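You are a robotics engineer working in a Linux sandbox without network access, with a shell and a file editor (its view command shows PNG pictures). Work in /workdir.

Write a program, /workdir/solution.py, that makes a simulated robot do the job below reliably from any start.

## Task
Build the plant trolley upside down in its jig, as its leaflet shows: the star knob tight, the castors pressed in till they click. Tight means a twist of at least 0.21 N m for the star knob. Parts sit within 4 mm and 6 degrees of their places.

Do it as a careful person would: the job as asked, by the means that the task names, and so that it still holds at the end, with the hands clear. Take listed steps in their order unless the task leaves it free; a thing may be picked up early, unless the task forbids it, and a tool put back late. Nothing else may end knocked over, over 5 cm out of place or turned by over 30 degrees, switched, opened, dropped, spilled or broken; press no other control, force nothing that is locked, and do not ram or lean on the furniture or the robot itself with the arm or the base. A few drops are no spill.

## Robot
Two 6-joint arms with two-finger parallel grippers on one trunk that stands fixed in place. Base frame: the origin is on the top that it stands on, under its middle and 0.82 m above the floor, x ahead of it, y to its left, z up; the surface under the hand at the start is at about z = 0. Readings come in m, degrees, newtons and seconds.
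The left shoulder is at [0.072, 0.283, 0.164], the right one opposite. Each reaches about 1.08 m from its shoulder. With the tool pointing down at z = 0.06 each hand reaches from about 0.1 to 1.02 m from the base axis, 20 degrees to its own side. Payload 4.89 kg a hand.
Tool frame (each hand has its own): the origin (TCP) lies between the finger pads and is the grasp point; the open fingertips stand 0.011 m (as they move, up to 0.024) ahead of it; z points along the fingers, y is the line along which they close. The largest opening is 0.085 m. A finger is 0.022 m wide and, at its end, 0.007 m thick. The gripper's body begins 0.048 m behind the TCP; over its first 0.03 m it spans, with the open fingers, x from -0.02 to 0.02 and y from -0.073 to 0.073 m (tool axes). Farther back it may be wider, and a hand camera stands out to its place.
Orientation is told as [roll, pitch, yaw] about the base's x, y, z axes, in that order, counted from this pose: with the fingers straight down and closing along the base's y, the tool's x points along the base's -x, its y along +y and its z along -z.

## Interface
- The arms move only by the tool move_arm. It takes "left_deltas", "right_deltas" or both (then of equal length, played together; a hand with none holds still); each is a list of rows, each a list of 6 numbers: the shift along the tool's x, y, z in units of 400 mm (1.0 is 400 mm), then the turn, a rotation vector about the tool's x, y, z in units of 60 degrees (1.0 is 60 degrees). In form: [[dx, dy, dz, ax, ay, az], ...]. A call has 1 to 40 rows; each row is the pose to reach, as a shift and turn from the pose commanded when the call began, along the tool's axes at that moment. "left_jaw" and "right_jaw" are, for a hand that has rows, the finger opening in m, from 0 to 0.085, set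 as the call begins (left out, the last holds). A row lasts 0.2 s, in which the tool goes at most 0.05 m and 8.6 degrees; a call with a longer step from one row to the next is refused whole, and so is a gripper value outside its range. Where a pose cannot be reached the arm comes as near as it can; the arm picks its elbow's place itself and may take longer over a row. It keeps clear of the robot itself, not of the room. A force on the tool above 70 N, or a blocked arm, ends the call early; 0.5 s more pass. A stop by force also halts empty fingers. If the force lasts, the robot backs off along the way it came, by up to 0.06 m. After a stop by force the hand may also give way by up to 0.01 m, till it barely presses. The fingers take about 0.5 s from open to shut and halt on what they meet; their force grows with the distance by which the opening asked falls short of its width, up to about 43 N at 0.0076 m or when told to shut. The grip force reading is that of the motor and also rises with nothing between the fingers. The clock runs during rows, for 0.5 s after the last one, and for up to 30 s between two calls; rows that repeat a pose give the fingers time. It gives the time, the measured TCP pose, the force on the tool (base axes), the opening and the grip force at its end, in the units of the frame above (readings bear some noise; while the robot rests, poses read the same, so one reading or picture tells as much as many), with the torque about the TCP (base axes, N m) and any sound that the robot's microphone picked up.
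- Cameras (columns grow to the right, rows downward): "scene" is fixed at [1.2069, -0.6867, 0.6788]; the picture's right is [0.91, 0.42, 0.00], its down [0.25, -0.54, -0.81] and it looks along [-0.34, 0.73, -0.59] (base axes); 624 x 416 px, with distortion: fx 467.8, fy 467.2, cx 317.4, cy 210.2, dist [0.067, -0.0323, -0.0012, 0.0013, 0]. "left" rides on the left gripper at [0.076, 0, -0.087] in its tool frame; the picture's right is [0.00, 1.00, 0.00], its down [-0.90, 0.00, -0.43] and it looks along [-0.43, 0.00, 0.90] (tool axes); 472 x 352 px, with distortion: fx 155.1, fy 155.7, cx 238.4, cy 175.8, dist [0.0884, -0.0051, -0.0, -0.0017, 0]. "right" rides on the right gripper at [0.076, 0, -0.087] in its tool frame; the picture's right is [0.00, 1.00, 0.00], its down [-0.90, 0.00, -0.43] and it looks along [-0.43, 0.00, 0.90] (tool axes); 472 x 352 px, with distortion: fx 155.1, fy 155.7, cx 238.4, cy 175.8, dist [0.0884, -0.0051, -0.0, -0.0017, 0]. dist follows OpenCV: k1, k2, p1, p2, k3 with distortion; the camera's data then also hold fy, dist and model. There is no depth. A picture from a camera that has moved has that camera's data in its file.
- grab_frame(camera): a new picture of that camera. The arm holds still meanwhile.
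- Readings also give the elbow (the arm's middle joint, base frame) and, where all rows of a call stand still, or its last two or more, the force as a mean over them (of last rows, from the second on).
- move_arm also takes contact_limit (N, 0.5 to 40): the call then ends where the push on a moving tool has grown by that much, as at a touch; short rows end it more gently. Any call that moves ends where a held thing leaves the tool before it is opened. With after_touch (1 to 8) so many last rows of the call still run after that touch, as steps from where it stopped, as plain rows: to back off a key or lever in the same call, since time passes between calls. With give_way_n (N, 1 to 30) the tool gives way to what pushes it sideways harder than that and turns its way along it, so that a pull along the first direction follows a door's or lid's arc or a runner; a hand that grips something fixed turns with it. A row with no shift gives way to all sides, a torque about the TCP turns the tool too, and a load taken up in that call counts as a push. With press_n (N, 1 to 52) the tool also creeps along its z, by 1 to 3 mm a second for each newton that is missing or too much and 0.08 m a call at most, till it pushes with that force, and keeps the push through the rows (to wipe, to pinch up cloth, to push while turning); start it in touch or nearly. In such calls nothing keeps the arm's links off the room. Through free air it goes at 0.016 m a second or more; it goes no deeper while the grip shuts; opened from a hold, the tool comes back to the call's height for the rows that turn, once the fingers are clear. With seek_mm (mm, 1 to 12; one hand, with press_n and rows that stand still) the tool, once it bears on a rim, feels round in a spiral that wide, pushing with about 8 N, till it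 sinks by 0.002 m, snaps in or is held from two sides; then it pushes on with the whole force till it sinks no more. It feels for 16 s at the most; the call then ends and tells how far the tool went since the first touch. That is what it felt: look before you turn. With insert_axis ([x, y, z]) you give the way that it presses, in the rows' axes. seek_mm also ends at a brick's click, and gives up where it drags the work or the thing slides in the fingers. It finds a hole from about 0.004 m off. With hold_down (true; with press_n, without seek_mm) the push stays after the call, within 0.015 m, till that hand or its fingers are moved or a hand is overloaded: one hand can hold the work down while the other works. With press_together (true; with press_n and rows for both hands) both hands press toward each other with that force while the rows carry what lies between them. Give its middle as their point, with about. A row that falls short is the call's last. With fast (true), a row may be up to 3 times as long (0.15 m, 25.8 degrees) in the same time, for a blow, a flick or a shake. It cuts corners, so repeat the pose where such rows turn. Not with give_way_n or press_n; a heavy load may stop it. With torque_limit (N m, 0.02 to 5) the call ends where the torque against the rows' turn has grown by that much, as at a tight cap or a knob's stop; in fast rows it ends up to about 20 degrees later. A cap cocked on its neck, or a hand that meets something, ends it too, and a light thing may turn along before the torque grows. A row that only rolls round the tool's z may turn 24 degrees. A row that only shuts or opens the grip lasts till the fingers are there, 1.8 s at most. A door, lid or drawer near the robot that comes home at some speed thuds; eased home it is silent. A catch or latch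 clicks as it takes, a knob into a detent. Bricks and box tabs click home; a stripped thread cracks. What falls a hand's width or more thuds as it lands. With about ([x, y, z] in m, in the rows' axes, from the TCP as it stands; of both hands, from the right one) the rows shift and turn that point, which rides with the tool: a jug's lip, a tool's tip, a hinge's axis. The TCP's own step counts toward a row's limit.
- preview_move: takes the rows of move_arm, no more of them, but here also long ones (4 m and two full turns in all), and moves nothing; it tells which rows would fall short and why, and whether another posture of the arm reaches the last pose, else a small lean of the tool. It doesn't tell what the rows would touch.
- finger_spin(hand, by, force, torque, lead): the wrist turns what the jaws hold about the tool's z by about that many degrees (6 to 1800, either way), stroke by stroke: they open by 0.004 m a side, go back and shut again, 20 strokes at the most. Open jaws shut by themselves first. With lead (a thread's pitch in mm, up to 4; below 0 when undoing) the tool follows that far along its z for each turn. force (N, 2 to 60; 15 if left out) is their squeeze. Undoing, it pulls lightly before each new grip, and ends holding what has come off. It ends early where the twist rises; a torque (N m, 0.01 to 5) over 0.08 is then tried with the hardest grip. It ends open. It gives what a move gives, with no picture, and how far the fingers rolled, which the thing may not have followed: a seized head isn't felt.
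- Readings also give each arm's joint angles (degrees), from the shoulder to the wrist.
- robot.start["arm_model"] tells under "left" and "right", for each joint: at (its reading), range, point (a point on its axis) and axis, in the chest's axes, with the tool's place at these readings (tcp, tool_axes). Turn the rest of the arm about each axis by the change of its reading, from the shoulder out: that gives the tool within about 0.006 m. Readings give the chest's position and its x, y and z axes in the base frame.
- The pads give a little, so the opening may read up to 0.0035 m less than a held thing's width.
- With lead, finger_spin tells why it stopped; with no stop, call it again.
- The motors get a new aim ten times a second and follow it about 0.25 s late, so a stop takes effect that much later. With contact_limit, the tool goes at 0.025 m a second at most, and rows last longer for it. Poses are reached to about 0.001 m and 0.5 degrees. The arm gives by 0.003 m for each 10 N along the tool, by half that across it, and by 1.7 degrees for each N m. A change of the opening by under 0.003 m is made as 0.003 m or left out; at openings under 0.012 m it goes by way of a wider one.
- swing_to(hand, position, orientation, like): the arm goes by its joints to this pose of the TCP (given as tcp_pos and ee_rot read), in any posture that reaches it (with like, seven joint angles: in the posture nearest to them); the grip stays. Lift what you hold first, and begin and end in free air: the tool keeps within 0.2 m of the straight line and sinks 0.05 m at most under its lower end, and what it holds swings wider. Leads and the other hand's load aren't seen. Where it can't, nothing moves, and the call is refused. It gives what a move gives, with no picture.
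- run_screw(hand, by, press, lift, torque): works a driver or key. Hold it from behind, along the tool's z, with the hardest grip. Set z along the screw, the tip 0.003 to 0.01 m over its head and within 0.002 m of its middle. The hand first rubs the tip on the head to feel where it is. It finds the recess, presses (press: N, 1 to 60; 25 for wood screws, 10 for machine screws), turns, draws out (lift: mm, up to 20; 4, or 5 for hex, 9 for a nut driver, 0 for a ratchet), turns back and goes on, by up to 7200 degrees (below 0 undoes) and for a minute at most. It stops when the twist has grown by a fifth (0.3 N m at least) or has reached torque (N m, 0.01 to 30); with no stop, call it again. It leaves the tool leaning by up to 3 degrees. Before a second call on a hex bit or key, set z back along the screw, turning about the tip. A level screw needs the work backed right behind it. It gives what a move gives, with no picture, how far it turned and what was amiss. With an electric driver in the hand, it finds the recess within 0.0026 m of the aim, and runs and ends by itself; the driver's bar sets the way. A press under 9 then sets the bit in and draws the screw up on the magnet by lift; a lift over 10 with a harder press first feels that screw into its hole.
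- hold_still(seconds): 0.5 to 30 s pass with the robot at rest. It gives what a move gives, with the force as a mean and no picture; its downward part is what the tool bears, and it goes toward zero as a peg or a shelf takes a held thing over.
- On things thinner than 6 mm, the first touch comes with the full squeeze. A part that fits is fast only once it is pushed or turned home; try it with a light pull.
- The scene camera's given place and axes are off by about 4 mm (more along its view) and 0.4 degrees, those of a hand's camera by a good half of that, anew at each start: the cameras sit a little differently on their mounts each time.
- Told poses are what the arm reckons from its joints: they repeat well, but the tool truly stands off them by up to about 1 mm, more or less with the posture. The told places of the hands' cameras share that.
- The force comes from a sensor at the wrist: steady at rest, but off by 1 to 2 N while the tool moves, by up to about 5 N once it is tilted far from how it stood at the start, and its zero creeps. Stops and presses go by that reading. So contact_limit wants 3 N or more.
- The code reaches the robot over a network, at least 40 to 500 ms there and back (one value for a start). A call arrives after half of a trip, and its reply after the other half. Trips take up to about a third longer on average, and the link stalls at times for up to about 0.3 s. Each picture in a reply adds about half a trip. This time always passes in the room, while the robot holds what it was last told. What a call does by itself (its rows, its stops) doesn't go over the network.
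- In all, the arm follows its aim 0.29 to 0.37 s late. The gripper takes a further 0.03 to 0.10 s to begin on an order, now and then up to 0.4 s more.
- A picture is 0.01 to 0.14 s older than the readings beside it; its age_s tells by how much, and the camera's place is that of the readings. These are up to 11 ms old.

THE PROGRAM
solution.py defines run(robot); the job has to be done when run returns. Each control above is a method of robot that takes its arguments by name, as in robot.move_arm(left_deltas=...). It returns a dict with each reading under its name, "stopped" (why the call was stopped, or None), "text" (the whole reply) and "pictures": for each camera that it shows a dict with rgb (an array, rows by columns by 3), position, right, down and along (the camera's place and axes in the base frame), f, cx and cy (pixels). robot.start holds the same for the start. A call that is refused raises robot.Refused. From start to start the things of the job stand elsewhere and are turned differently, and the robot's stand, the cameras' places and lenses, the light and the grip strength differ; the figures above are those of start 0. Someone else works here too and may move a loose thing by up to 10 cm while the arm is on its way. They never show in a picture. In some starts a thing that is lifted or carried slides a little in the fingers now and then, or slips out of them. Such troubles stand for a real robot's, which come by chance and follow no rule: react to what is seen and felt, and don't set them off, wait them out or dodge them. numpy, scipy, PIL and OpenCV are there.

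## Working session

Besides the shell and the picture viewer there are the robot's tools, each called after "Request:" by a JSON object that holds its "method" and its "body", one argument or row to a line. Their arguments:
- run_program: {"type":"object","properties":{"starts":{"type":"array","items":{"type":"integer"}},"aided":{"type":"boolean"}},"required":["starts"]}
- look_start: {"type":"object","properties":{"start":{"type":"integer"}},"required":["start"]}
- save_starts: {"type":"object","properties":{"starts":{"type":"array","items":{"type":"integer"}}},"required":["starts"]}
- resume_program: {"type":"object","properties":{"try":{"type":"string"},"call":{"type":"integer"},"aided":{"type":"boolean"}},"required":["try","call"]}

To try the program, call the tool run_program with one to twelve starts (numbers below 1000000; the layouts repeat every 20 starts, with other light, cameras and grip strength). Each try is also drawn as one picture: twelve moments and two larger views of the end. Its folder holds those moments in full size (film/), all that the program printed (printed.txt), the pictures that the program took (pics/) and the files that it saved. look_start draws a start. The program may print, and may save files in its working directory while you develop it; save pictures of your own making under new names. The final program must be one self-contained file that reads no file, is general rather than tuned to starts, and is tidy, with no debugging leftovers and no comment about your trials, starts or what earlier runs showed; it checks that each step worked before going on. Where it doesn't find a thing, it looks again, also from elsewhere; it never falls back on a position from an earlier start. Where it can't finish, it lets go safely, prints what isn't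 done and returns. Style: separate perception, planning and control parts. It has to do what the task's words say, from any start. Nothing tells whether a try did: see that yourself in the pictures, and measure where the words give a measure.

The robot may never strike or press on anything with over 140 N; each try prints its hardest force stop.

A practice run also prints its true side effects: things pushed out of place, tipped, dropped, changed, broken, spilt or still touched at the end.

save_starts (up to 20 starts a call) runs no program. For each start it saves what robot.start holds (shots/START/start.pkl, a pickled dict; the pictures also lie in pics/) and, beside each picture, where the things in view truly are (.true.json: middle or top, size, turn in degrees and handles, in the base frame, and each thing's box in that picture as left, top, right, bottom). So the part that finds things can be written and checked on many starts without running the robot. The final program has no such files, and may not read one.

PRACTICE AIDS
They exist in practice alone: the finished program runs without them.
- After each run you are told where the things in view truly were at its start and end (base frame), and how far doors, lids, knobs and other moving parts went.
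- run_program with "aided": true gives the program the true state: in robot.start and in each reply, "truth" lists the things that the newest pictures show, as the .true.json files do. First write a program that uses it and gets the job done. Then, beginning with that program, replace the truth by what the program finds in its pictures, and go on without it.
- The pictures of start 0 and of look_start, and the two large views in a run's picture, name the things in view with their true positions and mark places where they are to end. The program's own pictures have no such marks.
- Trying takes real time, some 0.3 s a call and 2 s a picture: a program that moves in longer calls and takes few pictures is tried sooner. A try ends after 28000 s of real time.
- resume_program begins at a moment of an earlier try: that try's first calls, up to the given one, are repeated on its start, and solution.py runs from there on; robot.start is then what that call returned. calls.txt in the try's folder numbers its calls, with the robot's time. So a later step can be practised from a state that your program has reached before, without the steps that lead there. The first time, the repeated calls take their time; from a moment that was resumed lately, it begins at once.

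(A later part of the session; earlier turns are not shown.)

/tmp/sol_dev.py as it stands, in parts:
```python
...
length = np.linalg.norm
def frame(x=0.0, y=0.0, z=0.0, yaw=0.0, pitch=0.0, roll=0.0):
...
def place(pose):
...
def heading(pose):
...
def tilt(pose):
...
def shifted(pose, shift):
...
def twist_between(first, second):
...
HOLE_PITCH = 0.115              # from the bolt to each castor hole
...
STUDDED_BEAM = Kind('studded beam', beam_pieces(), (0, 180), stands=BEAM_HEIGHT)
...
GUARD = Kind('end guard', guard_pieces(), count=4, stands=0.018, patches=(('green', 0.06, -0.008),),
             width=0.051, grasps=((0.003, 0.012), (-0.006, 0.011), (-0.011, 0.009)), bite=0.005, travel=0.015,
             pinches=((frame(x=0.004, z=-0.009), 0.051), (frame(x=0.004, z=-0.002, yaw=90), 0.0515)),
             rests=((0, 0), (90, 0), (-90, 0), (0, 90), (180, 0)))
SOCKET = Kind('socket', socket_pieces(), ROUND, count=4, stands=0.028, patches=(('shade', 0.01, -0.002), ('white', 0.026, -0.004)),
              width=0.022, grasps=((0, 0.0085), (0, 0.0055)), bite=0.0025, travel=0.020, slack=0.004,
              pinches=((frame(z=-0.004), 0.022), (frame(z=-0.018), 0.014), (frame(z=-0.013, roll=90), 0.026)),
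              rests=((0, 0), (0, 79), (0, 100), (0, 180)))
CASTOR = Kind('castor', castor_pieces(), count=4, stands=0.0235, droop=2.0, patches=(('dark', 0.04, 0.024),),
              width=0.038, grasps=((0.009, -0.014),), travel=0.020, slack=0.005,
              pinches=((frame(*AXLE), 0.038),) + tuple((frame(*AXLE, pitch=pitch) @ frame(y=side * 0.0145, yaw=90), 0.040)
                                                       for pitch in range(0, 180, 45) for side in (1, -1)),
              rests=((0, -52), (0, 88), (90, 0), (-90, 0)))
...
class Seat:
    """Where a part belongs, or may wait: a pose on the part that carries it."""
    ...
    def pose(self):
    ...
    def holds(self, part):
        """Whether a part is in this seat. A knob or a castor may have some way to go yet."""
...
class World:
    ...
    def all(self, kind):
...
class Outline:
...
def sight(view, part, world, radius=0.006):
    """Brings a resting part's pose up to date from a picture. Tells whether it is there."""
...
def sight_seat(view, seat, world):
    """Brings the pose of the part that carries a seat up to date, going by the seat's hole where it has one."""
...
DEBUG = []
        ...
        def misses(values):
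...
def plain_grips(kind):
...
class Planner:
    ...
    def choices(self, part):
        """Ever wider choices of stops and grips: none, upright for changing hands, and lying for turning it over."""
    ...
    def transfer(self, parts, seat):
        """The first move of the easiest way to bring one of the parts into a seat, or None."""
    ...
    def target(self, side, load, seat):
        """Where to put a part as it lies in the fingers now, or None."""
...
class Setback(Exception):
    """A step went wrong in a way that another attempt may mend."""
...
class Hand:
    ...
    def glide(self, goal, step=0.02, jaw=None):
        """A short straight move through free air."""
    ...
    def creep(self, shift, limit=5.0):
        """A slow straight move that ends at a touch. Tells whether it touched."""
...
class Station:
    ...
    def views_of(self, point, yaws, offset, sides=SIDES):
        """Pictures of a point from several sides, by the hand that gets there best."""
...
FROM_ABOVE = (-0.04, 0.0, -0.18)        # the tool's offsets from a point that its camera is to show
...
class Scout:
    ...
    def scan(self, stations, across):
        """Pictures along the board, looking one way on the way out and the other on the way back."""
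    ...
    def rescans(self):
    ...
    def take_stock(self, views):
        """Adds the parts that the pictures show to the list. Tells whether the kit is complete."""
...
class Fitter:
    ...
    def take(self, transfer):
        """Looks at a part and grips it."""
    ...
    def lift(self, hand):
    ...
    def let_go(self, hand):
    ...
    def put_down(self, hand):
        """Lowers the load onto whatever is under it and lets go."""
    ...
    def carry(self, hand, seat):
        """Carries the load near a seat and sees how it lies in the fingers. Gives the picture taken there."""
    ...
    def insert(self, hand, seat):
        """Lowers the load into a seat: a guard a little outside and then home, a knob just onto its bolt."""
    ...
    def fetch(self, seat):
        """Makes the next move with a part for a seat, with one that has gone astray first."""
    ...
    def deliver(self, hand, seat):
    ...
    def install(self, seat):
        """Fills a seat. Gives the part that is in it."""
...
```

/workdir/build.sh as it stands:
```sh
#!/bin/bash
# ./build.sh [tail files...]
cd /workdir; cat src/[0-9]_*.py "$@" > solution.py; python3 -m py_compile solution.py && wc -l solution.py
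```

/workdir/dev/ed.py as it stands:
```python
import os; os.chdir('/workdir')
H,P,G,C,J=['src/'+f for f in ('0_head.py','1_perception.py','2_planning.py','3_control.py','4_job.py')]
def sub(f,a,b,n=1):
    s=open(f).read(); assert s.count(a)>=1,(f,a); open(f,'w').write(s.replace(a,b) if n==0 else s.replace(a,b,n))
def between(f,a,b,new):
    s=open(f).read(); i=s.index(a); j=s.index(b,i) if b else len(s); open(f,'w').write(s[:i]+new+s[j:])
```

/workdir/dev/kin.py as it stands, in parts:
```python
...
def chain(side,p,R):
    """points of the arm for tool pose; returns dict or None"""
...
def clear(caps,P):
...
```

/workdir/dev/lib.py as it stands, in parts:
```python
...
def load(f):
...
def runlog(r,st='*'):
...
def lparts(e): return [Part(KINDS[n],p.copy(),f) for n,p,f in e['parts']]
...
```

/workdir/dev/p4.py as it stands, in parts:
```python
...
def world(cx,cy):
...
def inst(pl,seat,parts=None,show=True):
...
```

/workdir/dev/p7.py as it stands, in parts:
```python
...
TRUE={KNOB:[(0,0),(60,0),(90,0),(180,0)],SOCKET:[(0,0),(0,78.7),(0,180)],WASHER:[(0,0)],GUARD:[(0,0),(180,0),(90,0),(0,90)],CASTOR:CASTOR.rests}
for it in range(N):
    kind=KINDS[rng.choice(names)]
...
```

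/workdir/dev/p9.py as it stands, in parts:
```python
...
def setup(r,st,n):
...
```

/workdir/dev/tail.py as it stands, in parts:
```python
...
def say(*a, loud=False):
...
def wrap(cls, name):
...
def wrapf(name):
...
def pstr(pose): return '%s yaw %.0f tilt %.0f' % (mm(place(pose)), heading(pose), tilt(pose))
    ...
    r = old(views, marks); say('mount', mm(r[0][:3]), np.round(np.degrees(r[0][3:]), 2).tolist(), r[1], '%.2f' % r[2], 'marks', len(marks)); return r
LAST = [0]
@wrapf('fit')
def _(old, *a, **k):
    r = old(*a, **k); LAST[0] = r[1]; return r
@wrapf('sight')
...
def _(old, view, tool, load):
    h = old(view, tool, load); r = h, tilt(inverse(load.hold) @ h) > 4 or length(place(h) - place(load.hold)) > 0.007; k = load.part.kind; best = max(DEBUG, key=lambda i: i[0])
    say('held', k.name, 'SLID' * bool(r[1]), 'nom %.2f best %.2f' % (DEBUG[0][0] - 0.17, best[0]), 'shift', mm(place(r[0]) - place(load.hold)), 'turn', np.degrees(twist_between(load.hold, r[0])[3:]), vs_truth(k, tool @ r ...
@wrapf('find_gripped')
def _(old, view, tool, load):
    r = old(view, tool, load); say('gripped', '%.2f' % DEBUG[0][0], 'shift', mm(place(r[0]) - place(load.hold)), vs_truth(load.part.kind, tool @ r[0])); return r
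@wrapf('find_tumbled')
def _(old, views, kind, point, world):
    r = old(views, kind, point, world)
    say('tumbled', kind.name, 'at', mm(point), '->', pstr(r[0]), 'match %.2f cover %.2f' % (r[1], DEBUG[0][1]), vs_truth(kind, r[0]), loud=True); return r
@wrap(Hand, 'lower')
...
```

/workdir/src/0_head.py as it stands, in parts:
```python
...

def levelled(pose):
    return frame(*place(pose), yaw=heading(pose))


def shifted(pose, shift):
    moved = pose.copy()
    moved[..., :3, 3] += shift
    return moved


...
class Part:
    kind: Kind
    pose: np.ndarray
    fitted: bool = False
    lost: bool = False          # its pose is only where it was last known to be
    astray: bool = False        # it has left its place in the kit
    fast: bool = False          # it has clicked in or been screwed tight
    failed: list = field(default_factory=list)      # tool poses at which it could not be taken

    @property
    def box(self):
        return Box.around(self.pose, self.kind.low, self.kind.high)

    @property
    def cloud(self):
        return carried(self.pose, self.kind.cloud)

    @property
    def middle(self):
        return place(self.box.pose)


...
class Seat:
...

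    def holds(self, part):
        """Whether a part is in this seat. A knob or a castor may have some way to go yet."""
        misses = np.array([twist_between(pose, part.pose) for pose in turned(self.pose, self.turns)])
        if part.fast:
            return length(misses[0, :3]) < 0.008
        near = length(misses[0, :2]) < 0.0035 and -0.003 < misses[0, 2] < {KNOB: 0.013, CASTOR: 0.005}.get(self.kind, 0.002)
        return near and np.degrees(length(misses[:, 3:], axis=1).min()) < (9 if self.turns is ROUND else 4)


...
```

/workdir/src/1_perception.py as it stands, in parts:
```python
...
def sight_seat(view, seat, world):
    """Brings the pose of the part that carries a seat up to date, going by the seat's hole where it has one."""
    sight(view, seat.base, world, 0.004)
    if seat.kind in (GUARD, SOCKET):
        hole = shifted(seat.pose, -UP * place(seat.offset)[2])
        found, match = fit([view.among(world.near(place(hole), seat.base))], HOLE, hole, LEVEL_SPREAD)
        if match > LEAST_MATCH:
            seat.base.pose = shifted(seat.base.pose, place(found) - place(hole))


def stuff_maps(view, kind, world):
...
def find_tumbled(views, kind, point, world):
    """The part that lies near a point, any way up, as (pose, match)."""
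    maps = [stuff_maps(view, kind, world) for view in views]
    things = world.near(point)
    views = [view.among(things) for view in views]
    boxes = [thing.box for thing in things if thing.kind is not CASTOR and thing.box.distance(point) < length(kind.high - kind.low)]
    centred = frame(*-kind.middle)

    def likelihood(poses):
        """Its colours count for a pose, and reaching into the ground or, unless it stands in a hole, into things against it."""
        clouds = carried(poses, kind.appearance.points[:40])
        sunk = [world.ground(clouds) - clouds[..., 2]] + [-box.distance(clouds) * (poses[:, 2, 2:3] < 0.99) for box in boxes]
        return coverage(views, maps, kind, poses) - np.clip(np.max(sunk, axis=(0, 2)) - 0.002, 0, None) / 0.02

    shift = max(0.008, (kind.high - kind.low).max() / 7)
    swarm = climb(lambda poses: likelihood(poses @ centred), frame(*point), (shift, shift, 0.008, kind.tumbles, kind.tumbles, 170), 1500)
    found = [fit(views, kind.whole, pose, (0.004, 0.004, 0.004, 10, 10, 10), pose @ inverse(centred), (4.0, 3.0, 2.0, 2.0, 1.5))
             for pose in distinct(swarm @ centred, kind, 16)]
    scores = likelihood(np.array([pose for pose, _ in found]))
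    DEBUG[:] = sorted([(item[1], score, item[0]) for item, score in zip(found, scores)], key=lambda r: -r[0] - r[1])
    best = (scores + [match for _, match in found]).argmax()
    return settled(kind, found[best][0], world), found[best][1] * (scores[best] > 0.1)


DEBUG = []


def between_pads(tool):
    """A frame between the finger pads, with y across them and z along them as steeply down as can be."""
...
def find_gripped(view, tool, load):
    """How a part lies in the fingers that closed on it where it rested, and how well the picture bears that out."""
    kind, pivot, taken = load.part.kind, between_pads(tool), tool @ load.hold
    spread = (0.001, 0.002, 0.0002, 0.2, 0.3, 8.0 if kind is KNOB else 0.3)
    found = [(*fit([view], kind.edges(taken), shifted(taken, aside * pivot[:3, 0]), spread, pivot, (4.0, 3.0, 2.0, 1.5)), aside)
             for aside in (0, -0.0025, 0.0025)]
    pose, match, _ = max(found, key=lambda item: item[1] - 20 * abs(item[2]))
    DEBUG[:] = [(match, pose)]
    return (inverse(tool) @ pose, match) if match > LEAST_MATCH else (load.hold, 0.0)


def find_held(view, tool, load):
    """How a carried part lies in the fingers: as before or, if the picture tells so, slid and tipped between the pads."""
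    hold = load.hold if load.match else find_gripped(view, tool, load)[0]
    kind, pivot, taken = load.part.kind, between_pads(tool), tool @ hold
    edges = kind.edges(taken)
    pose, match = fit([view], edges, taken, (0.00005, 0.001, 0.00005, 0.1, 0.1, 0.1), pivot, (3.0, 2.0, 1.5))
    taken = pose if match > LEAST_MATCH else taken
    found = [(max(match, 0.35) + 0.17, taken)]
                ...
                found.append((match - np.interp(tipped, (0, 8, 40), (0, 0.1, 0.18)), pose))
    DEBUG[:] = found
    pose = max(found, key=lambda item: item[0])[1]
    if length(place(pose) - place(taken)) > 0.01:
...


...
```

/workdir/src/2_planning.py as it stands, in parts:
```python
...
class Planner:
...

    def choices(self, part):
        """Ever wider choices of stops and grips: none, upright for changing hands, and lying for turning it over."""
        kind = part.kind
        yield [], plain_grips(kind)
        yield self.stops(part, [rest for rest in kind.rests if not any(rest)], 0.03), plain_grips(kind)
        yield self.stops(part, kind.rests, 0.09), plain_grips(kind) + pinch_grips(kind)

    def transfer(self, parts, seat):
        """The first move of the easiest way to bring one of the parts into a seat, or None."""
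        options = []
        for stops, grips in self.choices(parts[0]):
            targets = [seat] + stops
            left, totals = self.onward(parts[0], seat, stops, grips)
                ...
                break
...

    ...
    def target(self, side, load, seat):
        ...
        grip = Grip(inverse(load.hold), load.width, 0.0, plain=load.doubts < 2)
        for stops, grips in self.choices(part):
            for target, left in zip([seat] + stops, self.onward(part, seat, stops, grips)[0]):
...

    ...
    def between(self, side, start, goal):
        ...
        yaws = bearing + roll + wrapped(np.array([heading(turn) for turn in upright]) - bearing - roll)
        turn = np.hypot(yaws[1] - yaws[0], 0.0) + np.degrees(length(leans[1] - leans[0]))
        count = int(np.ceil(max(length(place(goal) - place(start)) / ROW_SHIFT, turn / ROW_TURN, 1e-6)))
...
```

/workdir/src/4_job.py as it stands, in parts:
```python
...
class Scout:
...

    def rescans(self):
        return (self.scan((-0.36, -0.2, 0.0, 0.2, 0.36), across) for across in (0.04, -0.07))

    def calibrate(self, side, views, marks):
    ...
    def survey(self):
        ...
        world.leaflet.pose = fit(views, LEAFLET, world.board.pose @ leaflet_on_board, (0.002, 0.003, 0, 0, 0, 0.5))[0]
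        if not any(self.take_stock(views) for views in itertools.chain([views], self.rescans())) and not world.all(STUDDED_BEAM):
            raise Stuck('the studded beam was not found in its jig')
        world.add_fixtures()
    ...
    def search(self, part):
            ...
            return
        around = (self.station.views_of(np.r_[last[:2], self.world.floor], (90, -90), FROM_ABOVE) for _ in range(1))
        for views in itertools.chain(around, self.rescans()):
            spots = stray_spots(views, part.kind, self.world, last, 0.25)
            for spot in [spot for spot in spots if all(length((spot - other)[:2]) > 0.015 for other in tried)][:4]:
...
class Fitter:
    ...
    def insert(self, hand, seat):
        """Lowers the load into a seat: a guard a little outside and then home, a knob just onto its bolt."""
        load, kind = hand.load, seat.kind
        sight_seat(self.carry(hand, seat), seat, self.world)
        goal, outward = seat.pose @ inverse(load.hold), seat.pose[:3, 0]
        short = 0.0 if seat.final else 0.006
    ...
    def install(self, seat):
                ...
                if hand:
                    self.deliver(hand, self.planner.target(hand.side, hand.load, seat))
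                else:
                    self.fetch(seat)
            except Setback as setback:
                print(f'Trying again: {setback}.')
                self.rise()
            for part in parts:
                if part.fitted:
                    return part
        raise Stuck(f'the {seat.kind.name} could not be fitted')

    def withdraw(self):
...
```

```bash
cd /workdir && awk '$1>=196 && $1<=232' runs/019_start114/trace.txt | cut -c1-170; awk -F'[[ ]' '$2>=196 && $2<=240' runs/019_start114/log.txt | cut -c1-200
```

```text
196 grab_frame {'camera': 'right'}
197 602.3 move_arm {'right_deltas': 4} [0.8198, -0.2981, 0.0607] [0.0, 0.2, -89.8] F [-0.5, -0.4, 0.1] T [0.07, -0.09, 0.04] w 0.0647 j7 88.8 
198 604.4 move_arm {'right_deltas': 6, 'contact_limit': 5.0} [0.8198, -0.2982, 0.0389] [0.0, 0.2, -89.8] F [-0.5, -0.7, 0.6] T [0.1, -0.08, 0.02] w 0.0647 j7 88.8 
199 606.0 move_arm {'right_deltas': 2, 'right_jaw': 0.049} [0.8199, -0.2982, 0.0391] [0.0, 0.2, -89.8] F [-0.6, -1.0, 0.5] T [0.15, -0.08, 0.01] w 0.0512 j7 88.8 
200 607.5 move_arm {'right_deltas': 2, 'right_jaw': 0.0} [0.8198, -0.2982, 0.0392] [0.0, 0.2, -89.8] F [-0.4, -0.8, 0.4] T [0.12, -0.08, 0.01] w 0.0507 j7 88.8 
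201 grab_frame {'camera': 'right'}
202 609.3 move_arm {'right_deltas': 3} [0.8198, -0.2983, 0.084] [-0.1, 0.2, -89.8] F [-0.6, 0.0, -0.3] T [0.01, -0.11, 0.0] w 0.0507 j7 88.8 
203 612.5 move_arm {'right_deltas': 7} [0.7701, -0.0503, 0.1083] [0.0, 0.2, -60.0] F [-0.4, -0.3, 0.3] T [0.06, -0.06, 0.0] w 0.0507 j7 77.7 
204 grab_frame {'camera': 'right'}
205 614.5 move_arm {'right_deltas': 4} [0.7497, -0.0162, 0.0507] [-0.1, 0.2, -59.9] F [0.1, -0.4, 0.2] T [0.07, 0.02, 0.01] w 0.0507 j7 80.6 
206 616.3 move_arm {'right_deltas': 6, 'contact_limit': 5.0} [0.7497, -0.0162, 0.0395] [-0.1, 0.2, -59.9] F [-0.2, -0.1, 1.5] T [0.07, -0.08, 0.01] w 0.0507 j7 80.6 
207 618.7 move_arm {'right_deltas': 2, 'right_jaw': 0.065} [0.7499, -0.0151, 0.0394] [-0.1, 0.2, -60.0] F [-0.1, -0.5, 0.1] T [0.08, -0.04, 0.01] w 0.0647 j7 80.7 
208 620.0 move_arm {'right_deltas': 2} [0.7494, -0.0152, 0.0618] [0.0, 0.2, -60.0] F [0.0, 0.1, -0.9] T [0.0, -0.01, 0.0] w 0.0647 j7 80.6 
209 622.5 move_arm {'right_deltas': 8} [0.7599, -0.3003, 0.2017] [0.3, -0.1, 0.0] F [-0.8, -0.3, 0.0] T [0.05, -0.11, -0.01] w 0.0647 j7 -1.2 
210 626.6 move_arm {'left_deltas': 16, 'left_jaw': 0.065} [0.7291, 0.0198, 0.1078] [0.0, 0.0, 119.6] F [0.7, 0.8, 0.3] T [-0.15, 0.12, 0.01] w 0.0653 j7 140.6 
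211 grab_frame {'camera': 'left'}
212 628.6 move_arm {'left_deltas': 4} [0.7498, -0.0156, 0.0604] [0.1, -0.2, 120.0] F [0.2, 0.2, 0.4] T [-0.05, 0.04, 0.03] w 0.0653 j7 142.8 
213 630.6 move_arm {'left_deltas': 6, 'contact_limit': 5.0} [0.7498, -0.0159, 0.0385] [0.1, -0.1, 120.0] F [0.3, 0.2, 0.5] T [-0.07, 0.04, 0.04] w 0.0653 j7 142.8 
214 632.1 move_arm {'left_deltas': 2, 'left_jaw': 0.049} [0.7494, -0.0163, 0.0387] [0.1, -0.1, 120.0] F [0.5, -0.2, 0.3] T [-0.01, 0.08, 0.03] w 0.0507 j7 142.8 
215 633.7 move_arm {'left_deltas': 2, 'left_jaw': 0.0} [0.7494, -0.0162, 0.0387] [0.0, -0.1, 120.0] F [0.6, -0.1, 0.4] T [-0.01, 0.09, 0.04] w 0.0507 j7 142.8 
216 grab_frame {'camera': 'left'}
217 635.5 move_arm {'left_deltas': 3} [0.7498, -0.0162, 0.0831] [0.1, -0.1, 120.0] F [0.4, 0.2, -0.2] T [-0.07, 0.05, 0.0] w 0.0507 j7 142.9 
218 640.4 move_arm {'left_deltas': 20} [0.8197, 0.1072, 0.1128] [-0.2, 0.0, -20.0] F [0.6, -0.1, 0.0] T [-0.02, 0.07, 0.0] w 0.0507 j7 -7.1 
219 643.1 move_arm {'left_deltas': 9} [0.8539, 0.1686, 0.117] [-0.1, 0.0, -89.8] F [0.4, -0.5, 0.1] T [0.03, 0.03, 0.0] w 0.0507 j7 -81.5 
220 grab_frame {'camera': 'left'}
221 644.9 move_arm {'left_deltas': 3} [0.8539, 0.2097, 0.0742] [-0.1, 0.0, -89.7] F [0.4, 0.2, 0.1] T [-0.05, 0.04, 0.03] w 0.0507 j7 -84.3 
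222 645.9 move_arm {'left_deltas': 1} [0.8539, 0.2097, 0.0663] [-0.1, 0.0, -89.7] F [0.6, 0.1, 0.3] T [-0.05, 0.07, 0.04] w 0.0507 j7 -84.3 
223 648.3 move_arm {'left_deltas': 6, 'contact_limit': 5.0} [0.8544, 0.2096, 0.0479] [-0.1, 0.0, -89.7] F [0.6, 0.8, 1.0] T [-0.14, 0.03, 0.04] w 0.0507 j7 -84.3 
224 649.3 move_arm {'left_deltas': 1, 'contact_limit': 6.0} [0.8536, 0.2069, 0.0483] [-0.2, 0.1, -89.6] F [0.9, 2.9, -0.2] T [-0.04, 0.1, 0.07] w 0.0507 j7 -83.9 
225 650.8 move_arm {'left_deltas': 2, 'left_jaw': 0.065} [0.8537, 0.2061, 0.0486] [0.1, -0.2, -89.6] F [0.4, 0.5, 0.6] T [-0.1, 0.07, 0.02] w 0.0647 j7 -84.0 
226 652.1 move_arm {'left_deltas': 2} [0.8537, 0.206, 0.071] [0.1, -0.2, -89.6] F [0.6, 0.2, 0.2] T [-0.05, 0.07, 0.0] w 0.0647 j7 -84.0 
227 653.4 move_arm {'left_deltas': 2} [0.8537, 0.1675, 0.118] [0.1, -0.1, -89.6] F [0.7, 0.1, 0.4] T [-0.05, 0.11, 0.0] w 0.0647 j7 -81.3 
228 grab_frame {'camera': 'left'}
229 657.0 move_arm {'left_deltas': 12} [0.7601, 0.479, 0.2016] [-0.2, -0.3, 0.2] F [0.5, 0.0, 0.3] T [-0.02, 0.03, 0.01] w 0.0647 j7 -15.7 
230 660.3 move_arm {'right_deltas': 12, 'right_jaw': 0.065} [0.93, -0.2442, 0.1093] [0.0, 0.1, -90.4] F [-0.3, -0.3, 0.3] T [0.04, -0.06, 0.0] w 0.0647 j7 93.1 
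231 grab_frame {'camera': 'right'}
232 662.3 move_arm {'right_deltas': 4} [0.9298, -0.2046, 0.0611] [-0.1, 0.1, -89.9] F [-0.1, -0.6, -0.1] T [0.1, -0.05, 0.0] w 0.0647 j7 95.1 
[196 600] sight end guard True 1.00 moved [ 0.1 -0.3  0. ] 0.2 true-est [0.2 0.  0. ] dyaw -0 dtilt -0
[201 608] gripped 0.85 shift [ 0.1 -0.  -0. ] true-est [ 0.3 -0.  -0. ] dyaw -0 dtilt -0
[201 608] gripped w 0.0507
[204 612] held end guard  nom 0.84 best 1.01 shift [ 0. -0.  0.] turn [ 0. -0. -0.] true-est [ 0.6  0.  -0.1] dyaw 0 dtilt -0
[208 620] == plan end guard left [748.1 -13.7  30. ] yaw -60 tilt 0 cost 1.4 plain lean 0 -> seat [853.9 206.   39. ] yaw 90 tilt 0 0s
[211 627] sight end guard True 1.00 moved [ 0.4 -0.4  0. ] 0.0 true-est [-0.4  0.4  0. ] dyaw -0 dtilt 0
[216 634] gripped 0.81 shift [-0.5  0.7 -0. ] true-est [ 0.4  0.3 -0. ] dyaw -0 dtilt -0
[216 634] gripped w 0.0507
[220 643] held end guard  nom 0.71 best 0.88 shift [0. 0. 0.] turn [ 0.  0. -0.] true-est [ 0.8  1.3 -0.3] dyaw -0 dtilt -0
[220 643] sight studded beam True 0.97 moved [ 0.3 -2.1  0. ] 0.3 
[223 648] lowered 0.2
[228 653] sight end guard True 1.00 moved [0.2 0.  0. ] -0.2 true-est [ 0.2 -0.5 -0. ] dyaw -0 dtilt -0
[228 653] == plan end guard right [ 930.  -207.3   30. ] yaw 90 tilt 0 cost 1.6 plain lean 0 -> seat [740.5  86.8  39. ] yaw -179 tilt 0 0s
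[231 660] sight end guard True 1.00 moved [-0.4 -0.3  0. ] 0.3 true-est [ 0.5 -0.2  0. ] dyaw -0 dtilt 0
[236 668] gripped 0.87 shift [-0.2  0.1  0. ] true-est [0.4 0.1 0. ] dyaw 0 dtilt -0
[236 668] gripped w 0.0507
[239 673] held end guard  nom 0.65 best 0.82 shift [-0. -0. -0.] turn [-0. -0. -0.] true-est [-0.1  0.7  0. ] dyaw 0 dtilt -0
[239 673] sight cross beam True 0.99 moved [-2.1 -0.1  0. ] -0.4 true-est [ 1.6  0.6 -0. ] dyaw 1 dtilt -0
```

```bash
cd /workdir/dev && cat > s13.py <<'E'
from lib import *
L=runlog(19,114)
for e in L:
    if 190<e['n']<262:
        print(e['n'],e['side'],e['tag'],[(t['name'][:9],t['centre'],t['yaw'],t['tilt']) for t in e['truth'] if t['name'] in('end guard','cross beam') and t['centre'][0]>0.84 and abs(t['centre'][1]-0.09)<0.05])
E
python3 s13.py; grep -h "sight end guard\|sight socket" ../runs/01[89]*/log.txt | awk '{k=($4=="end")?"guard":"socket"; m=($4=="end")?$7:$6; print k, m}' | sort | awk '{a[$1]=a[$1]" "$2} END{for(k in a) print k, substr(a[k],1,150)}'
```

```text
192 left finish [('cross bea', [0.855, 0.089, 0.024], -179.0, 0), ('end guard', [0.974, 0.09, 0.03], 1.0, 0)]
196 right pick [('cross bea', [0.855, 0.089, 0.024], -179.0, 0), ('end guard', [0.974, 0.09, 0.03], 1.0, 0)]
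201 right grip [('cross bea', [0.855, 0.089, 0.024], -179.0, 0), ('end guard', [0.974, 0.09, 0.03], 1.0, 0)]
204 right put [('cross bea', [0.855, 0.089, 0.024], -179.0, 0), ('end guard', [0.974, 0.09, 0.03], 1.0, 0)]
211 left pick [('cross bea', [0.855, 0.089, 0.024], -179.0, 0), ('end guard', [0.974, 0.09, 0.03], 1.0, 0)]
216 left grip [('cross bea', [0.855, 0.089, 0.024], -179.0, 0), ('end guard', [0.974, 0.09, 0.03], 1.0, 0)]
220 left put [('cross bea', [0.855, 0.089, 0.024], -179.0, 0), ('end guard', [0.974, 0.09, 0.03], 1.0, 0)]
228 left finish [('cross bea', [0.855, 0.089, 0.024], -179.0, 0), ('end guard', [0.981, 0.09, 0.03], 1.0, 0)]
231 right pick [('cross bea', [0.855, 0.089, 0.024], -179.0, 0), ('end guard', [0.981, 0.09, 0.03], 1.0, 0)]
236 right grip [('cross bea', [0.855, 0.089, 0.024], -179.0, 0), ('end guard', [0.981, 0.09, 0.03], 1.0, 0)]
239 right put [('cross bea', [0.855, 0.089, 0.024], -179.0, 0), ('end guard', [0.981, 0.09, 0.03], 1.0, 0)]
247 right finish [('cross bea', [0.855, 0.089, 0.024], -179.0, 0), ('end guard', [0.981, 0.09, 0.03], 1.0, 0)]
249 right pick [('cross bea', [0.855, 0.089, 0.024], -179.0, 0), ('end guard', [0.981, 0.09, 0.03], 1.0, 0)]
254 right grip [('cross bea', [0.855, 0.089, 0.024], -179.0, 0), ('end guard', [0.981, 0.09, 0.03], 1.0, 0)]
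257 right put [('cross bea', [0.855, 0.089, 0.024], -179.0, 0), ('end guard', [0.981, 0.09, 0.03], 1.0, 0)]
guard  0.86 0.89 0.92 0.92 0.93 0.93 0.94 0.96 0.96 0.98 0.98 0.98 0.98 0.98 0.98 0.98 0.99 0.99 0.99 0.99 0.99 0.99 0.99 0.99 0.99 0.99 0.99 0.99 0.99 0.99
socket  0.00 0.00 0.00 0.08 0.73 0.84 0.85 0.87 0.89 0.90 0.92 0.92 0.94 0.94 0.97 0.97 0.98 0.99 0.99 1.00 1.00 1.00 1.00 1.00 1.00 1.00 1.00 1.00 1.00 1.00
```

```bash
cd /workdir/dev && cat > s14.py <<'E'
from lib import *
rows={'end guard':[],'socket':[]}
for r,sts in ((18,(107,108,109,110)),(19,(111,112,113,114,116))):
  for st in sts:
    L=runlog(r,st)
    for e,nx in zip(L,L[1:]):
        if e['tag']=='put' and e['seat'] and e['parts'][e['seat'][0]][0] in rows:
            i=e['seat'][0]; name=e['parts'][i][0]; A=lparts(e); B=lparts(nx)
            moved=length(place(B[i].pose)-place(A[i].pose))
            if name=='end guard':
                holes=[b.pose@frame(yaw=y)@frame(x=HOLE_PITCH,z=0.003) for b in B if 'beam' in b.kind.name for y in(0,180)]
            else: holes=[g.pose@frame(z=0.006) for g in B if g.kind is GUARD]
            h=min(holes,key=lambda h:length(place(h)-place(B[i].pose))); tw=twist_between(h,B[i].pose)
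            rows[name].append((round(1e3*length(tw[:2]),1),round(1e3*moved,1),round(np.degrees(tw[5]),1)*(name!='socket'),st,e['n']))
for k,v in rows.items(): print(k,len(v),sorted(v)[::-1][:9], 'moved',sorted(x[1] for x in v)[::-1][:9],'yaw',sorted(abs(float(x[2])) for x in v)[::-1][:5])
E
python3 s14.py | sed 's/np.float64//g'; grep -h -B6 "sight socket False" ../runs/01[89]*/log.txt | grep "plan\|target\|False" | cut -c1-170
```

```text
end guard 41 [((13.7), (2.0), (-0.6), 114, 458), ((13.1), (2.4), (0.6), 114, 374), ((13.1), (1.7), (0.1), 114, 416), ((13.1), (1.1), (0.3), 114, 444), ((12.2), (2.0), (-0.3), 114, 360), ((12.2), (1.1), (0.3), 114, 402), ((11.6), (2.7), (0.3), 114, 291), ((9.2), (7.6), (0.7), 114, 277), ((2.6), (1.0), (-0.5), 108, 234)] moved [(7.6), (2.7), (2.4), (2.0), (2.0), (1.8), (1.7), (1.5), (1.4)] yaw [0.7, 0.6, 0.6, 0.6, 0.5]
socket 41 [((3.0), (1.0), (0.0), 111, 661), ((2.9), (0.8), (0.0), 111, 648), ((2.6), (1.0), (-0.0), 108, 383), ((2.2), (2.1), (-0.0), 113, 669), ((2.1), (1.5), (0.0), 111, 632), ((2.1), (0.0), (-0.0), 113, 601), ((1.8), (2.2), (-0.0), 111, 686), ((1.8), (1.0), (-0.0), 116, 515), ((1.8), (1.0), (-0.0), 107, 338)] moved [(2.2), (2.1), (1.9), (1.7), (1.7), (1.5), (1.4), (1.3), (1.2)] yaw [0.0, 0.0, 0.0, 0.0, 0.0]
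[379 974] == plan castor left [694.9 199.6  30.9] yaw -118 tilt 90 cost 17.0 pinch 40 lean 30 -> stop [737.7  88.9  45. ] yaw 165 tilt 0 12s
[390 1018] sight socket False 0.00 moved [0. 0. 0.] 0.0 true-est [ 0.3  0.1 -0. ] dyaw 0 dtilt -0
[437 1103] == plan castor right [ 743.4 -198.6   30.7] yaw -25 tilt 89 cost 16.4 pinch 40 lean 29 -> stop [740.2  88.   45. ] yaw -149 tilt 0 14s
[449 1148] sight socket False 0.00 moved [0. 0. 0.] 0.0 true-est [-1.2 -1.  -0. ] dyaw 0 dtilt -0
[477 1208] sight socket False 0.08 moved [0. 0. 0.] 0.0 true-est [-69.4  -2.3  -7. ] dyaw 0 dtilt 180
[589 1436] == plan castor right [ 745.7 -272.    30.5] yaw -32 tilt 88 cost 21.2 pinch 40 lean 28 -> stop [854.4 -26.9  45. ] yaw -165 tilt 0 15s
[601 1480] sight socket False 0.00 moved [0. 0. 0.] 0.0 true-est [ 0.6  1.9 -0. ] dyaw 0 dtilt -0
```

```bash
cd /workdir && cat > /tmp/e.py <<'E'
import sys; sys.path.insert(0,'/workdir/dev')
from ed import *
sub(H,'''def levelled(pose):''','''def attitude(pose):
    """Roll and pitch."""
    x, y, z = pose[2, :3]
    return tuple(np.degrees([np.arctan2(y, z), np.arctan2(-x, np.hypot(y, z))]))


def levelled(pose):''')
sub(H,'''    fast: bool = False          # it has clicked in or been screwed tight
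''','''    fast: bool = False          # it has clicked in or been screwed tight
    seat: 'Seat' = None         # that it was fitted into
''')
sub(H,'''    def holds(self, part):''','''    def holds(self, part, leeway=0.0035):''')
sub(H,'''length(misses[0, :2]) < 0.0035 and''','''length(misses[0, :2]) < leeway and''')
sub(P,'''    """Brings the pose of the part that carries a seat up to date, going by the seat's hole where it has one."""
    sight(view, seat.base, world, 0.004)
''','''    """Brings the pose of the part that carries a seat up to date, going by the seat's hole where it has one.

    Tells whether that part is there.
    """
    seen = sight(view, seat.base, world, 0.004)
''')
sub(P,'''            seat.base.pose = shifted(seat.base.pose, place(found) - place(hole))
''','''            seat.base.pose = shifted(seat.base.pose, place(found) - place(hole))
    return seen
''')
sub(J,'''        load, kind = hand.load, seat.kind
        sight_seat(self.carry(hand, seat), seat, self.world)
''','''        load, kind, base = hand.load, seat.kind, seat.base
        seen = sight_seat(self.carry(hand, seat), seat, self.world)
        if seat.final and base.seat and not (seen and base.seat.holds(base, 0.0045)):
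            base.fitted, base.astray, base.lost, load.doubts = False, True, not seen, max(load.doubts, 2)
            raise Setback(f'the {base.kind.name} has left its seat')
''')
E
python3 /tmp/e.py; grep -n "levelled" src/*.py | head
```

```text
src/0_head.py:55:def levelled(pose):
```

```bash
cd /workdir && cat > /tmp/e.py <<'E'
import sys; sys.path.insert(0,'/workdir/dev')
from ed import *
between(H,'def levelled(pose):','def shifted','')
sub(J,"if seat.final and base.seat and not (seen","if seat.final and base.kind in (GUARD, SOCKET) and not (seen")
sub(J,'''                    self.deliver(hand, self.planner.target(hand.side, hand.load, seat))
                else:
                    self.fetch(seat)
''','''                    self.deliver(hand, self.planner.target(hand.side, hand.load, seat))
                elif not seat.base.fitted:
                    self.install(seat.base.seat)
                else:
                    self.fetch(seat)
''')
sub(J,'''                if part.fitted:
                    return part
''','''                if part.fitted:
                    part.seat = seat
                    return part
''')
sub(G,'''    def choices(self, part):
        """Ever wider choices of stops and grips: none, upright for changing hands, and lying for turning it over."""
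''','''    def choices(self, part, rests):
        """Ever wider choices of stops and grips: none, upright for changing hands, and lying for turning it over."""
''')
sub(G,'''[rest for rest in kind.rests if not any(rest)], 0.03), plain_grips(kind)
        yield self.stops(part, kind.rests, 0.09)''','''[rest for rest in rests if not any(rest)], 0.03), plain_grips(kind)
        yield self.stops(part, rests, 0.09)''')
sub(G,'''        options = []
        for stops, grips in self.choices(parts[0]):
''','''        options, rests = [], seat.kind.rests
        if tilt(parts[0].pose) > 45 and all(frame(roll=roll, pitch=pitch)[2] @ parts[0].pose[2, :3] < 0.97 for roll, pitch in rests):
            rests += (attitude(parts[0].pose),)
        for stops, grips in self.choices(parts[0], rests):
'''.replace("frame(roll=roll, pitch=pitch)[2] @","frame(roll=roll, pitch=pitch)[2, :3] @"))
sub(G,"in self.choices(part):","in self.choices(part, part.kind.rests):")
E
python3 /tmp/e.py; cd dev; cat > p10.py <<'E'
from p9 import *
from p4 import inst
import warnings; warnings.simplefilter('ignore')
e,W,P=setup(19,112,621); p=W.parts[e['part']]
socks=[s for s in W.all(SOCKET) if s.fitted]; far=max(socks,key=lambda s:s.pose[0,3])
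seat=Seat(CASTOR,far,frame(yaw=180-heading(far.pose)))
inst(P,seat,[p])
E
time python3 p10.py
```

```text
  stop l w38 c1.0 [0.766 0.22  0.044] ln  2 az  174 cam  174|re 169 ro 174 li 100 h 8.7 -> [0.761 0.241 0.044] ln  2 az -149 cam -150|re 181 ro 142 li 101 h 8.7 tilt 122 25.4 14.0s
  stop l w38 c1.0 [0.763 0.242 0.043] ln 17 az -150 cam   30|re 128 ro  25 li  95 h 6.3 -> [0.75  0.235 0.061] ln 53 az  -60 cam  -60|re 323 ro  56 li  56 h13.2 tilt 52 21.0 13.3s
castor l w38 c0.0 [0.759 0.219 0.064] ln 29 az  120 cam  120|re  83 ro 131 li  80 h26.9 -> [0.953 0.091 0.084] ln 23 az   -0 cam  180|re  41 ro 163 li  35 h20.0 tilt 0 7.4 0.0s
real	0m27.845s
user	0m27.978s
sys	0m0.093s
```

```bash
cd /workdir/dev && sed 's/^for it in range(N):/TRUE[CASTOR]=[(0,-118)]; TRUE[GUARD]=[(0,-90)]\nfor it in range(N):/' p7.py > p11.py && (OMP_NUM_THREADS=1 timeout 560 python3 p11.py 1 14 castor > /tmp/a.txt 2>&1 & OMP_NUM_THREADS=1 timeout 560 python3 p11.py 2 12 "end guard" > /tmp/b.txt 2>&1; wait); for f in /tmp/a.txt /tmp/b.txt; do awk '/^---/{printf "\n%s :", $0; next} /NO PLAN|LOOP/{printf " %s", $0; next} {printf " %s(%s)", $(NF-2), $(NF-1)}' $f; done
```

```text
--- castor (0, -118) [0.822 0.278] yaw -138 gap 18 seat [0.97 0.09] : 52(21.2) 0(7.8)
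--- castor (0, -118) [0.827 0.255] yaw 130 gap 5 seat [0.97 0.09] : 52(20.2) 0(7.8)
--- castor (0, -118) [0.753 0.142] yaw 142 gap 14 seat [0.74 0.09] : 52(22.1) 0(4.6)
--- castor (0, -118) [0.828 0.261] yaw 97 gap 2 seat [0.86 0.2 ] : 52(16.9) 0(4.9)
--- castor (0, -118) [0.855 0.291] yaw -178 gap 5 seat [0.86 0.2 ] : castor NO PLAN 18.7s
--- castor (0, -118) [0.804 0.305] yaw -134 gap 5 seat [0.97 0.09] : 52(21.7) 0(7.7)
--- castor (0, -118) [0.801 0.254] yaw 68 gap 15 seat [0.86 0.2 ] : 52(17.2) 0(4.9)
--- castor (0, -118) [0.747 0.136] yaw 9 gap 4 seat [0.74 0.09] : castor NO PLAN 17.2s
--- castor (0, -118) [0.797 0.321] yaw 84 gap 0 seat [0.86 0.2 ] : castor NO PLAN 18.6s
--- castor (0, -118) [0.808 0.216] yaw -168 gap 3 seat [0.86 0.2 ] : 52(17.2) 0(4.9)
--- castor (0, -118) [0.729 0.356] yaw -147 gap 1 seat [0.97 0.09] : 118(26.0) 52(20.1) 0(7.8)
--- castor (0, -118) [0.997 0.16 ] yaw -12 gap 24 seat [0.97 0.09] : 118(47.6) 52(19.8) 0(7.9)
--- castor (0, -118) [0.741 0.188] yaw -171 gap 30 seat [0.74 0.09] : 118(22.3) 52(16.5) 0(4.6)
--- castor (0, -118) [0.745 0.214] yaw 92 gap 51 seat [0.74 0.09] : 52(16.7) 0(4.5)
--- end guard (0, -90) [ 0.832 -0.287] yaw -158 gap 59 seat [0.86 0.2 ] : 90(20.8) 0(16.5) 0(0.5)
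--- end guard (0, -90) [ 0.896 -0.118] yaw -12 gap 40 seat [ 0.86 -0.03] : 90(18.0) 0(11.9)
--- end guard (0, -90) [ 0.878 -0.093] yaw -81 gap 30 seat [0.97 0.09] : 90(29.4) 0(24.2) 0(9.3)
--- end guard (0, -90) [ 0.833 -0.128] yaw 38 gap 34 seat [0.97 0.09] : 90(28.6) 0(23.6) 0(8.6)
--- end guard (0, -90) [ 0.778 -0.046] yaw -39 gap 25 seat [0.74 0.09] : 90(21.7) 0(16.3) 0(1.3)
--- end guard (0, -90) [ 0.816 -0.025] yaw -172 gap 14 seat [0.74 0.09] : 90(21.2) 0(16.4) 0(1.3)
--- end guard (0, -90) [0.747 0.007] yaw -59 gap 47 seat [0.74 0.09] : 90(21.1) 0(16.4) 0(0.9)
--- end guard (0, -90) [ 0.918 -0.041] yaw 71 gap 17 seat [0.97 0.09] : 0(30.2) 0(9.0)
--- end guard (0, -90) [ 0.918 -0.242] yaw 36 gap 154 seat [ 0.86 -0.03] : 0(19.9)
--- end guard (0, -90) [ 0.949 -0.127] yaw 15 gap 79 seat [0.74 0.09] : 0(21.3) 0(1.3)
--- end guard (0, -90) [ 0.794 -0.293] yaw -62 gap 76 seat [0.86 0.2 ] : 90(21.4) 0(16.2) 0(1.0)
--- end guard (0, -90) [ 0.872 -0.198] yaw 2 gap 109 seat [ 0.86 -0.03] : 90(17.0) 0(11.9)
```

```bash
cd /workdir && cat > /tmp/e.py <<'E'
import sys; sys.path.insert(0,'/workdir/dev')
from ed import *
sub(P,'''    DEBUG[:] = sorted([(item[1], score, item[0]) for item, score in zip(found, scores)], key=lambda r: -r[0] - r[1])
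''','')
sub(P,'''DEBUG = []


''','')
sub(P,'''    DEBUG[:] = [(match, pose)]
''','')
sub(P,'''    DEBUG[:] = found
''','')
sub(G,"turn = np.hypot(yaws[1] - yaws[0], 0.0) +","turn = abs(yaws[1] - yaws[0]) +")
sub(J,'''    def rescans(self):
        return (self.scan((-0.36, -0.2, 0.0, 0.2, 0.36), across) for across in (0.04, -0.07))
''','''    def further_views(self, first=None):
        """One set of pictures after another: round a first point if one is given, then along the board's two sides."""
        if first is not None:
            yield self.station.views_of(first, (90, -90), FROM_ABOVE)
        for across in (0.04, -0.07):
            yield self.scan((-0.36, -0.2, 0.0, 0.2, 0.36), across)
''')
sub(J,'''        if not any(self.take_stock(views) for views in itertools.chain([views], self.rescans())) and not world.all(STUDDED_BEAM):
''','''        complete = self.take_stock(views) or any(map(self.take_stock, self.further_views()))
        if not (complete or world.all(STUDDED_BEAM)):
''')
sub(J,'''        around = (self.station.views_of(np.r_[last[:2], self.world.floor], (90, -90), FROM_ABOVE) for _ in range(1))
        for views in itertools.chain(around, self.rescans()):
''','''        for views in self.further_views(np.r_[last[:2], self.world.floor]):
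''')
T='dev/tail.py'
sub(T,'''LAST = [0]
@wrapf('fit')
def _(old, *a, **k):
    r = old(*a, **k); LAST[0] = r[1]; return r''','''LAST = [0]; FITS = []
@wrapf('fit')
def _(old, *a, **k):
    r = old(*a, **k); LAST[0] = r[1]; FITS.append(r[1]); return r''')
sub(T,"    h = old(view, tool, load); r = h,","    FITS.clear(); h = old(view, tool, load); F = FITS[0 if load.match else 3:]; r = h,")
sub(T,"best = max(DEBUG, key=lambda i: i[0])","best = [max(F)]")
sub(T,"(DEBUG[0][0] - 0.17, best[0])","(F[0], best[0])")
sub(T,"'%.2f' % DEBUG[0][0], 'shift'","'%.2f' % r[1], 'shift'")
sub(T,"'match %.2f cover %.2f' % (r[1], DEBUG[0][1])","'match %.2f' % r[1]")
E
python3 /tmp/e.py; grep -n DEBUG src/*.py dev/tail.py; cat > dev/tail_inj.py <<'E'

RNG = np.random.default_rng(); INJ = dict(guard=int(RNG.integers(4)), n=0, stamp=set(RNG.choice(4, 2, replace=False).tolist()), c=0, done=False)
@wrap(Fitter, 'finish')
def _(old, self, hand, seat, pose):
    part = hand.load.part
    if seat.kind is CASTOR:
        hand.weak = INJ['c'] in INJ['stamp']; INJ['c'] += 1
    old(self, hand, seat, pose)
    if seat.kind is GUARD and not INJ['done']:
        INJ['n'] += 1
        if INJ['n'] - 1 == INJ['guard']:
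            INJ['done'] = True; keep = part.pose.copy(); far = RNG.random() < 0.5
            say('INJECT guard', 'far' if far else 'near', pstr(keep), loud=True)
            h = self.take(self.planner.transfer([part], seat))
            if far:
                self.lift(h); h.glide(shifted(h.aim, keep[:3, 1] * 0.06 * RNG.choice([-1, 1]) - 0.02 * keep[:3, 0]))
                self.put_down(h)
            else:
                h.creep(keep[:3, 0] * 0.008, 8.0); self.let_go(h)
            part.pose, part.lost, part.astray = keep, False, True
@wrap(Hand, 'press')
def _(old, self, most):
    if getattr(self, 'weak', False) and self.load:
        self.weak = False; say('INJECT weak press', loud=True); most = 5
    return old(self, most)
E
./build.sh dev/tail.py dev/tail_inj.py; python3 -m pyflakes src/*.py 2>/dev/null | head -3; cat src/[0-9]_*.py | awk 'length>130' | wc -l;  cat src/[0-9]_*.py | awk 'length>120' | wc -l
```

```text
2086 solution.py
18
50
```

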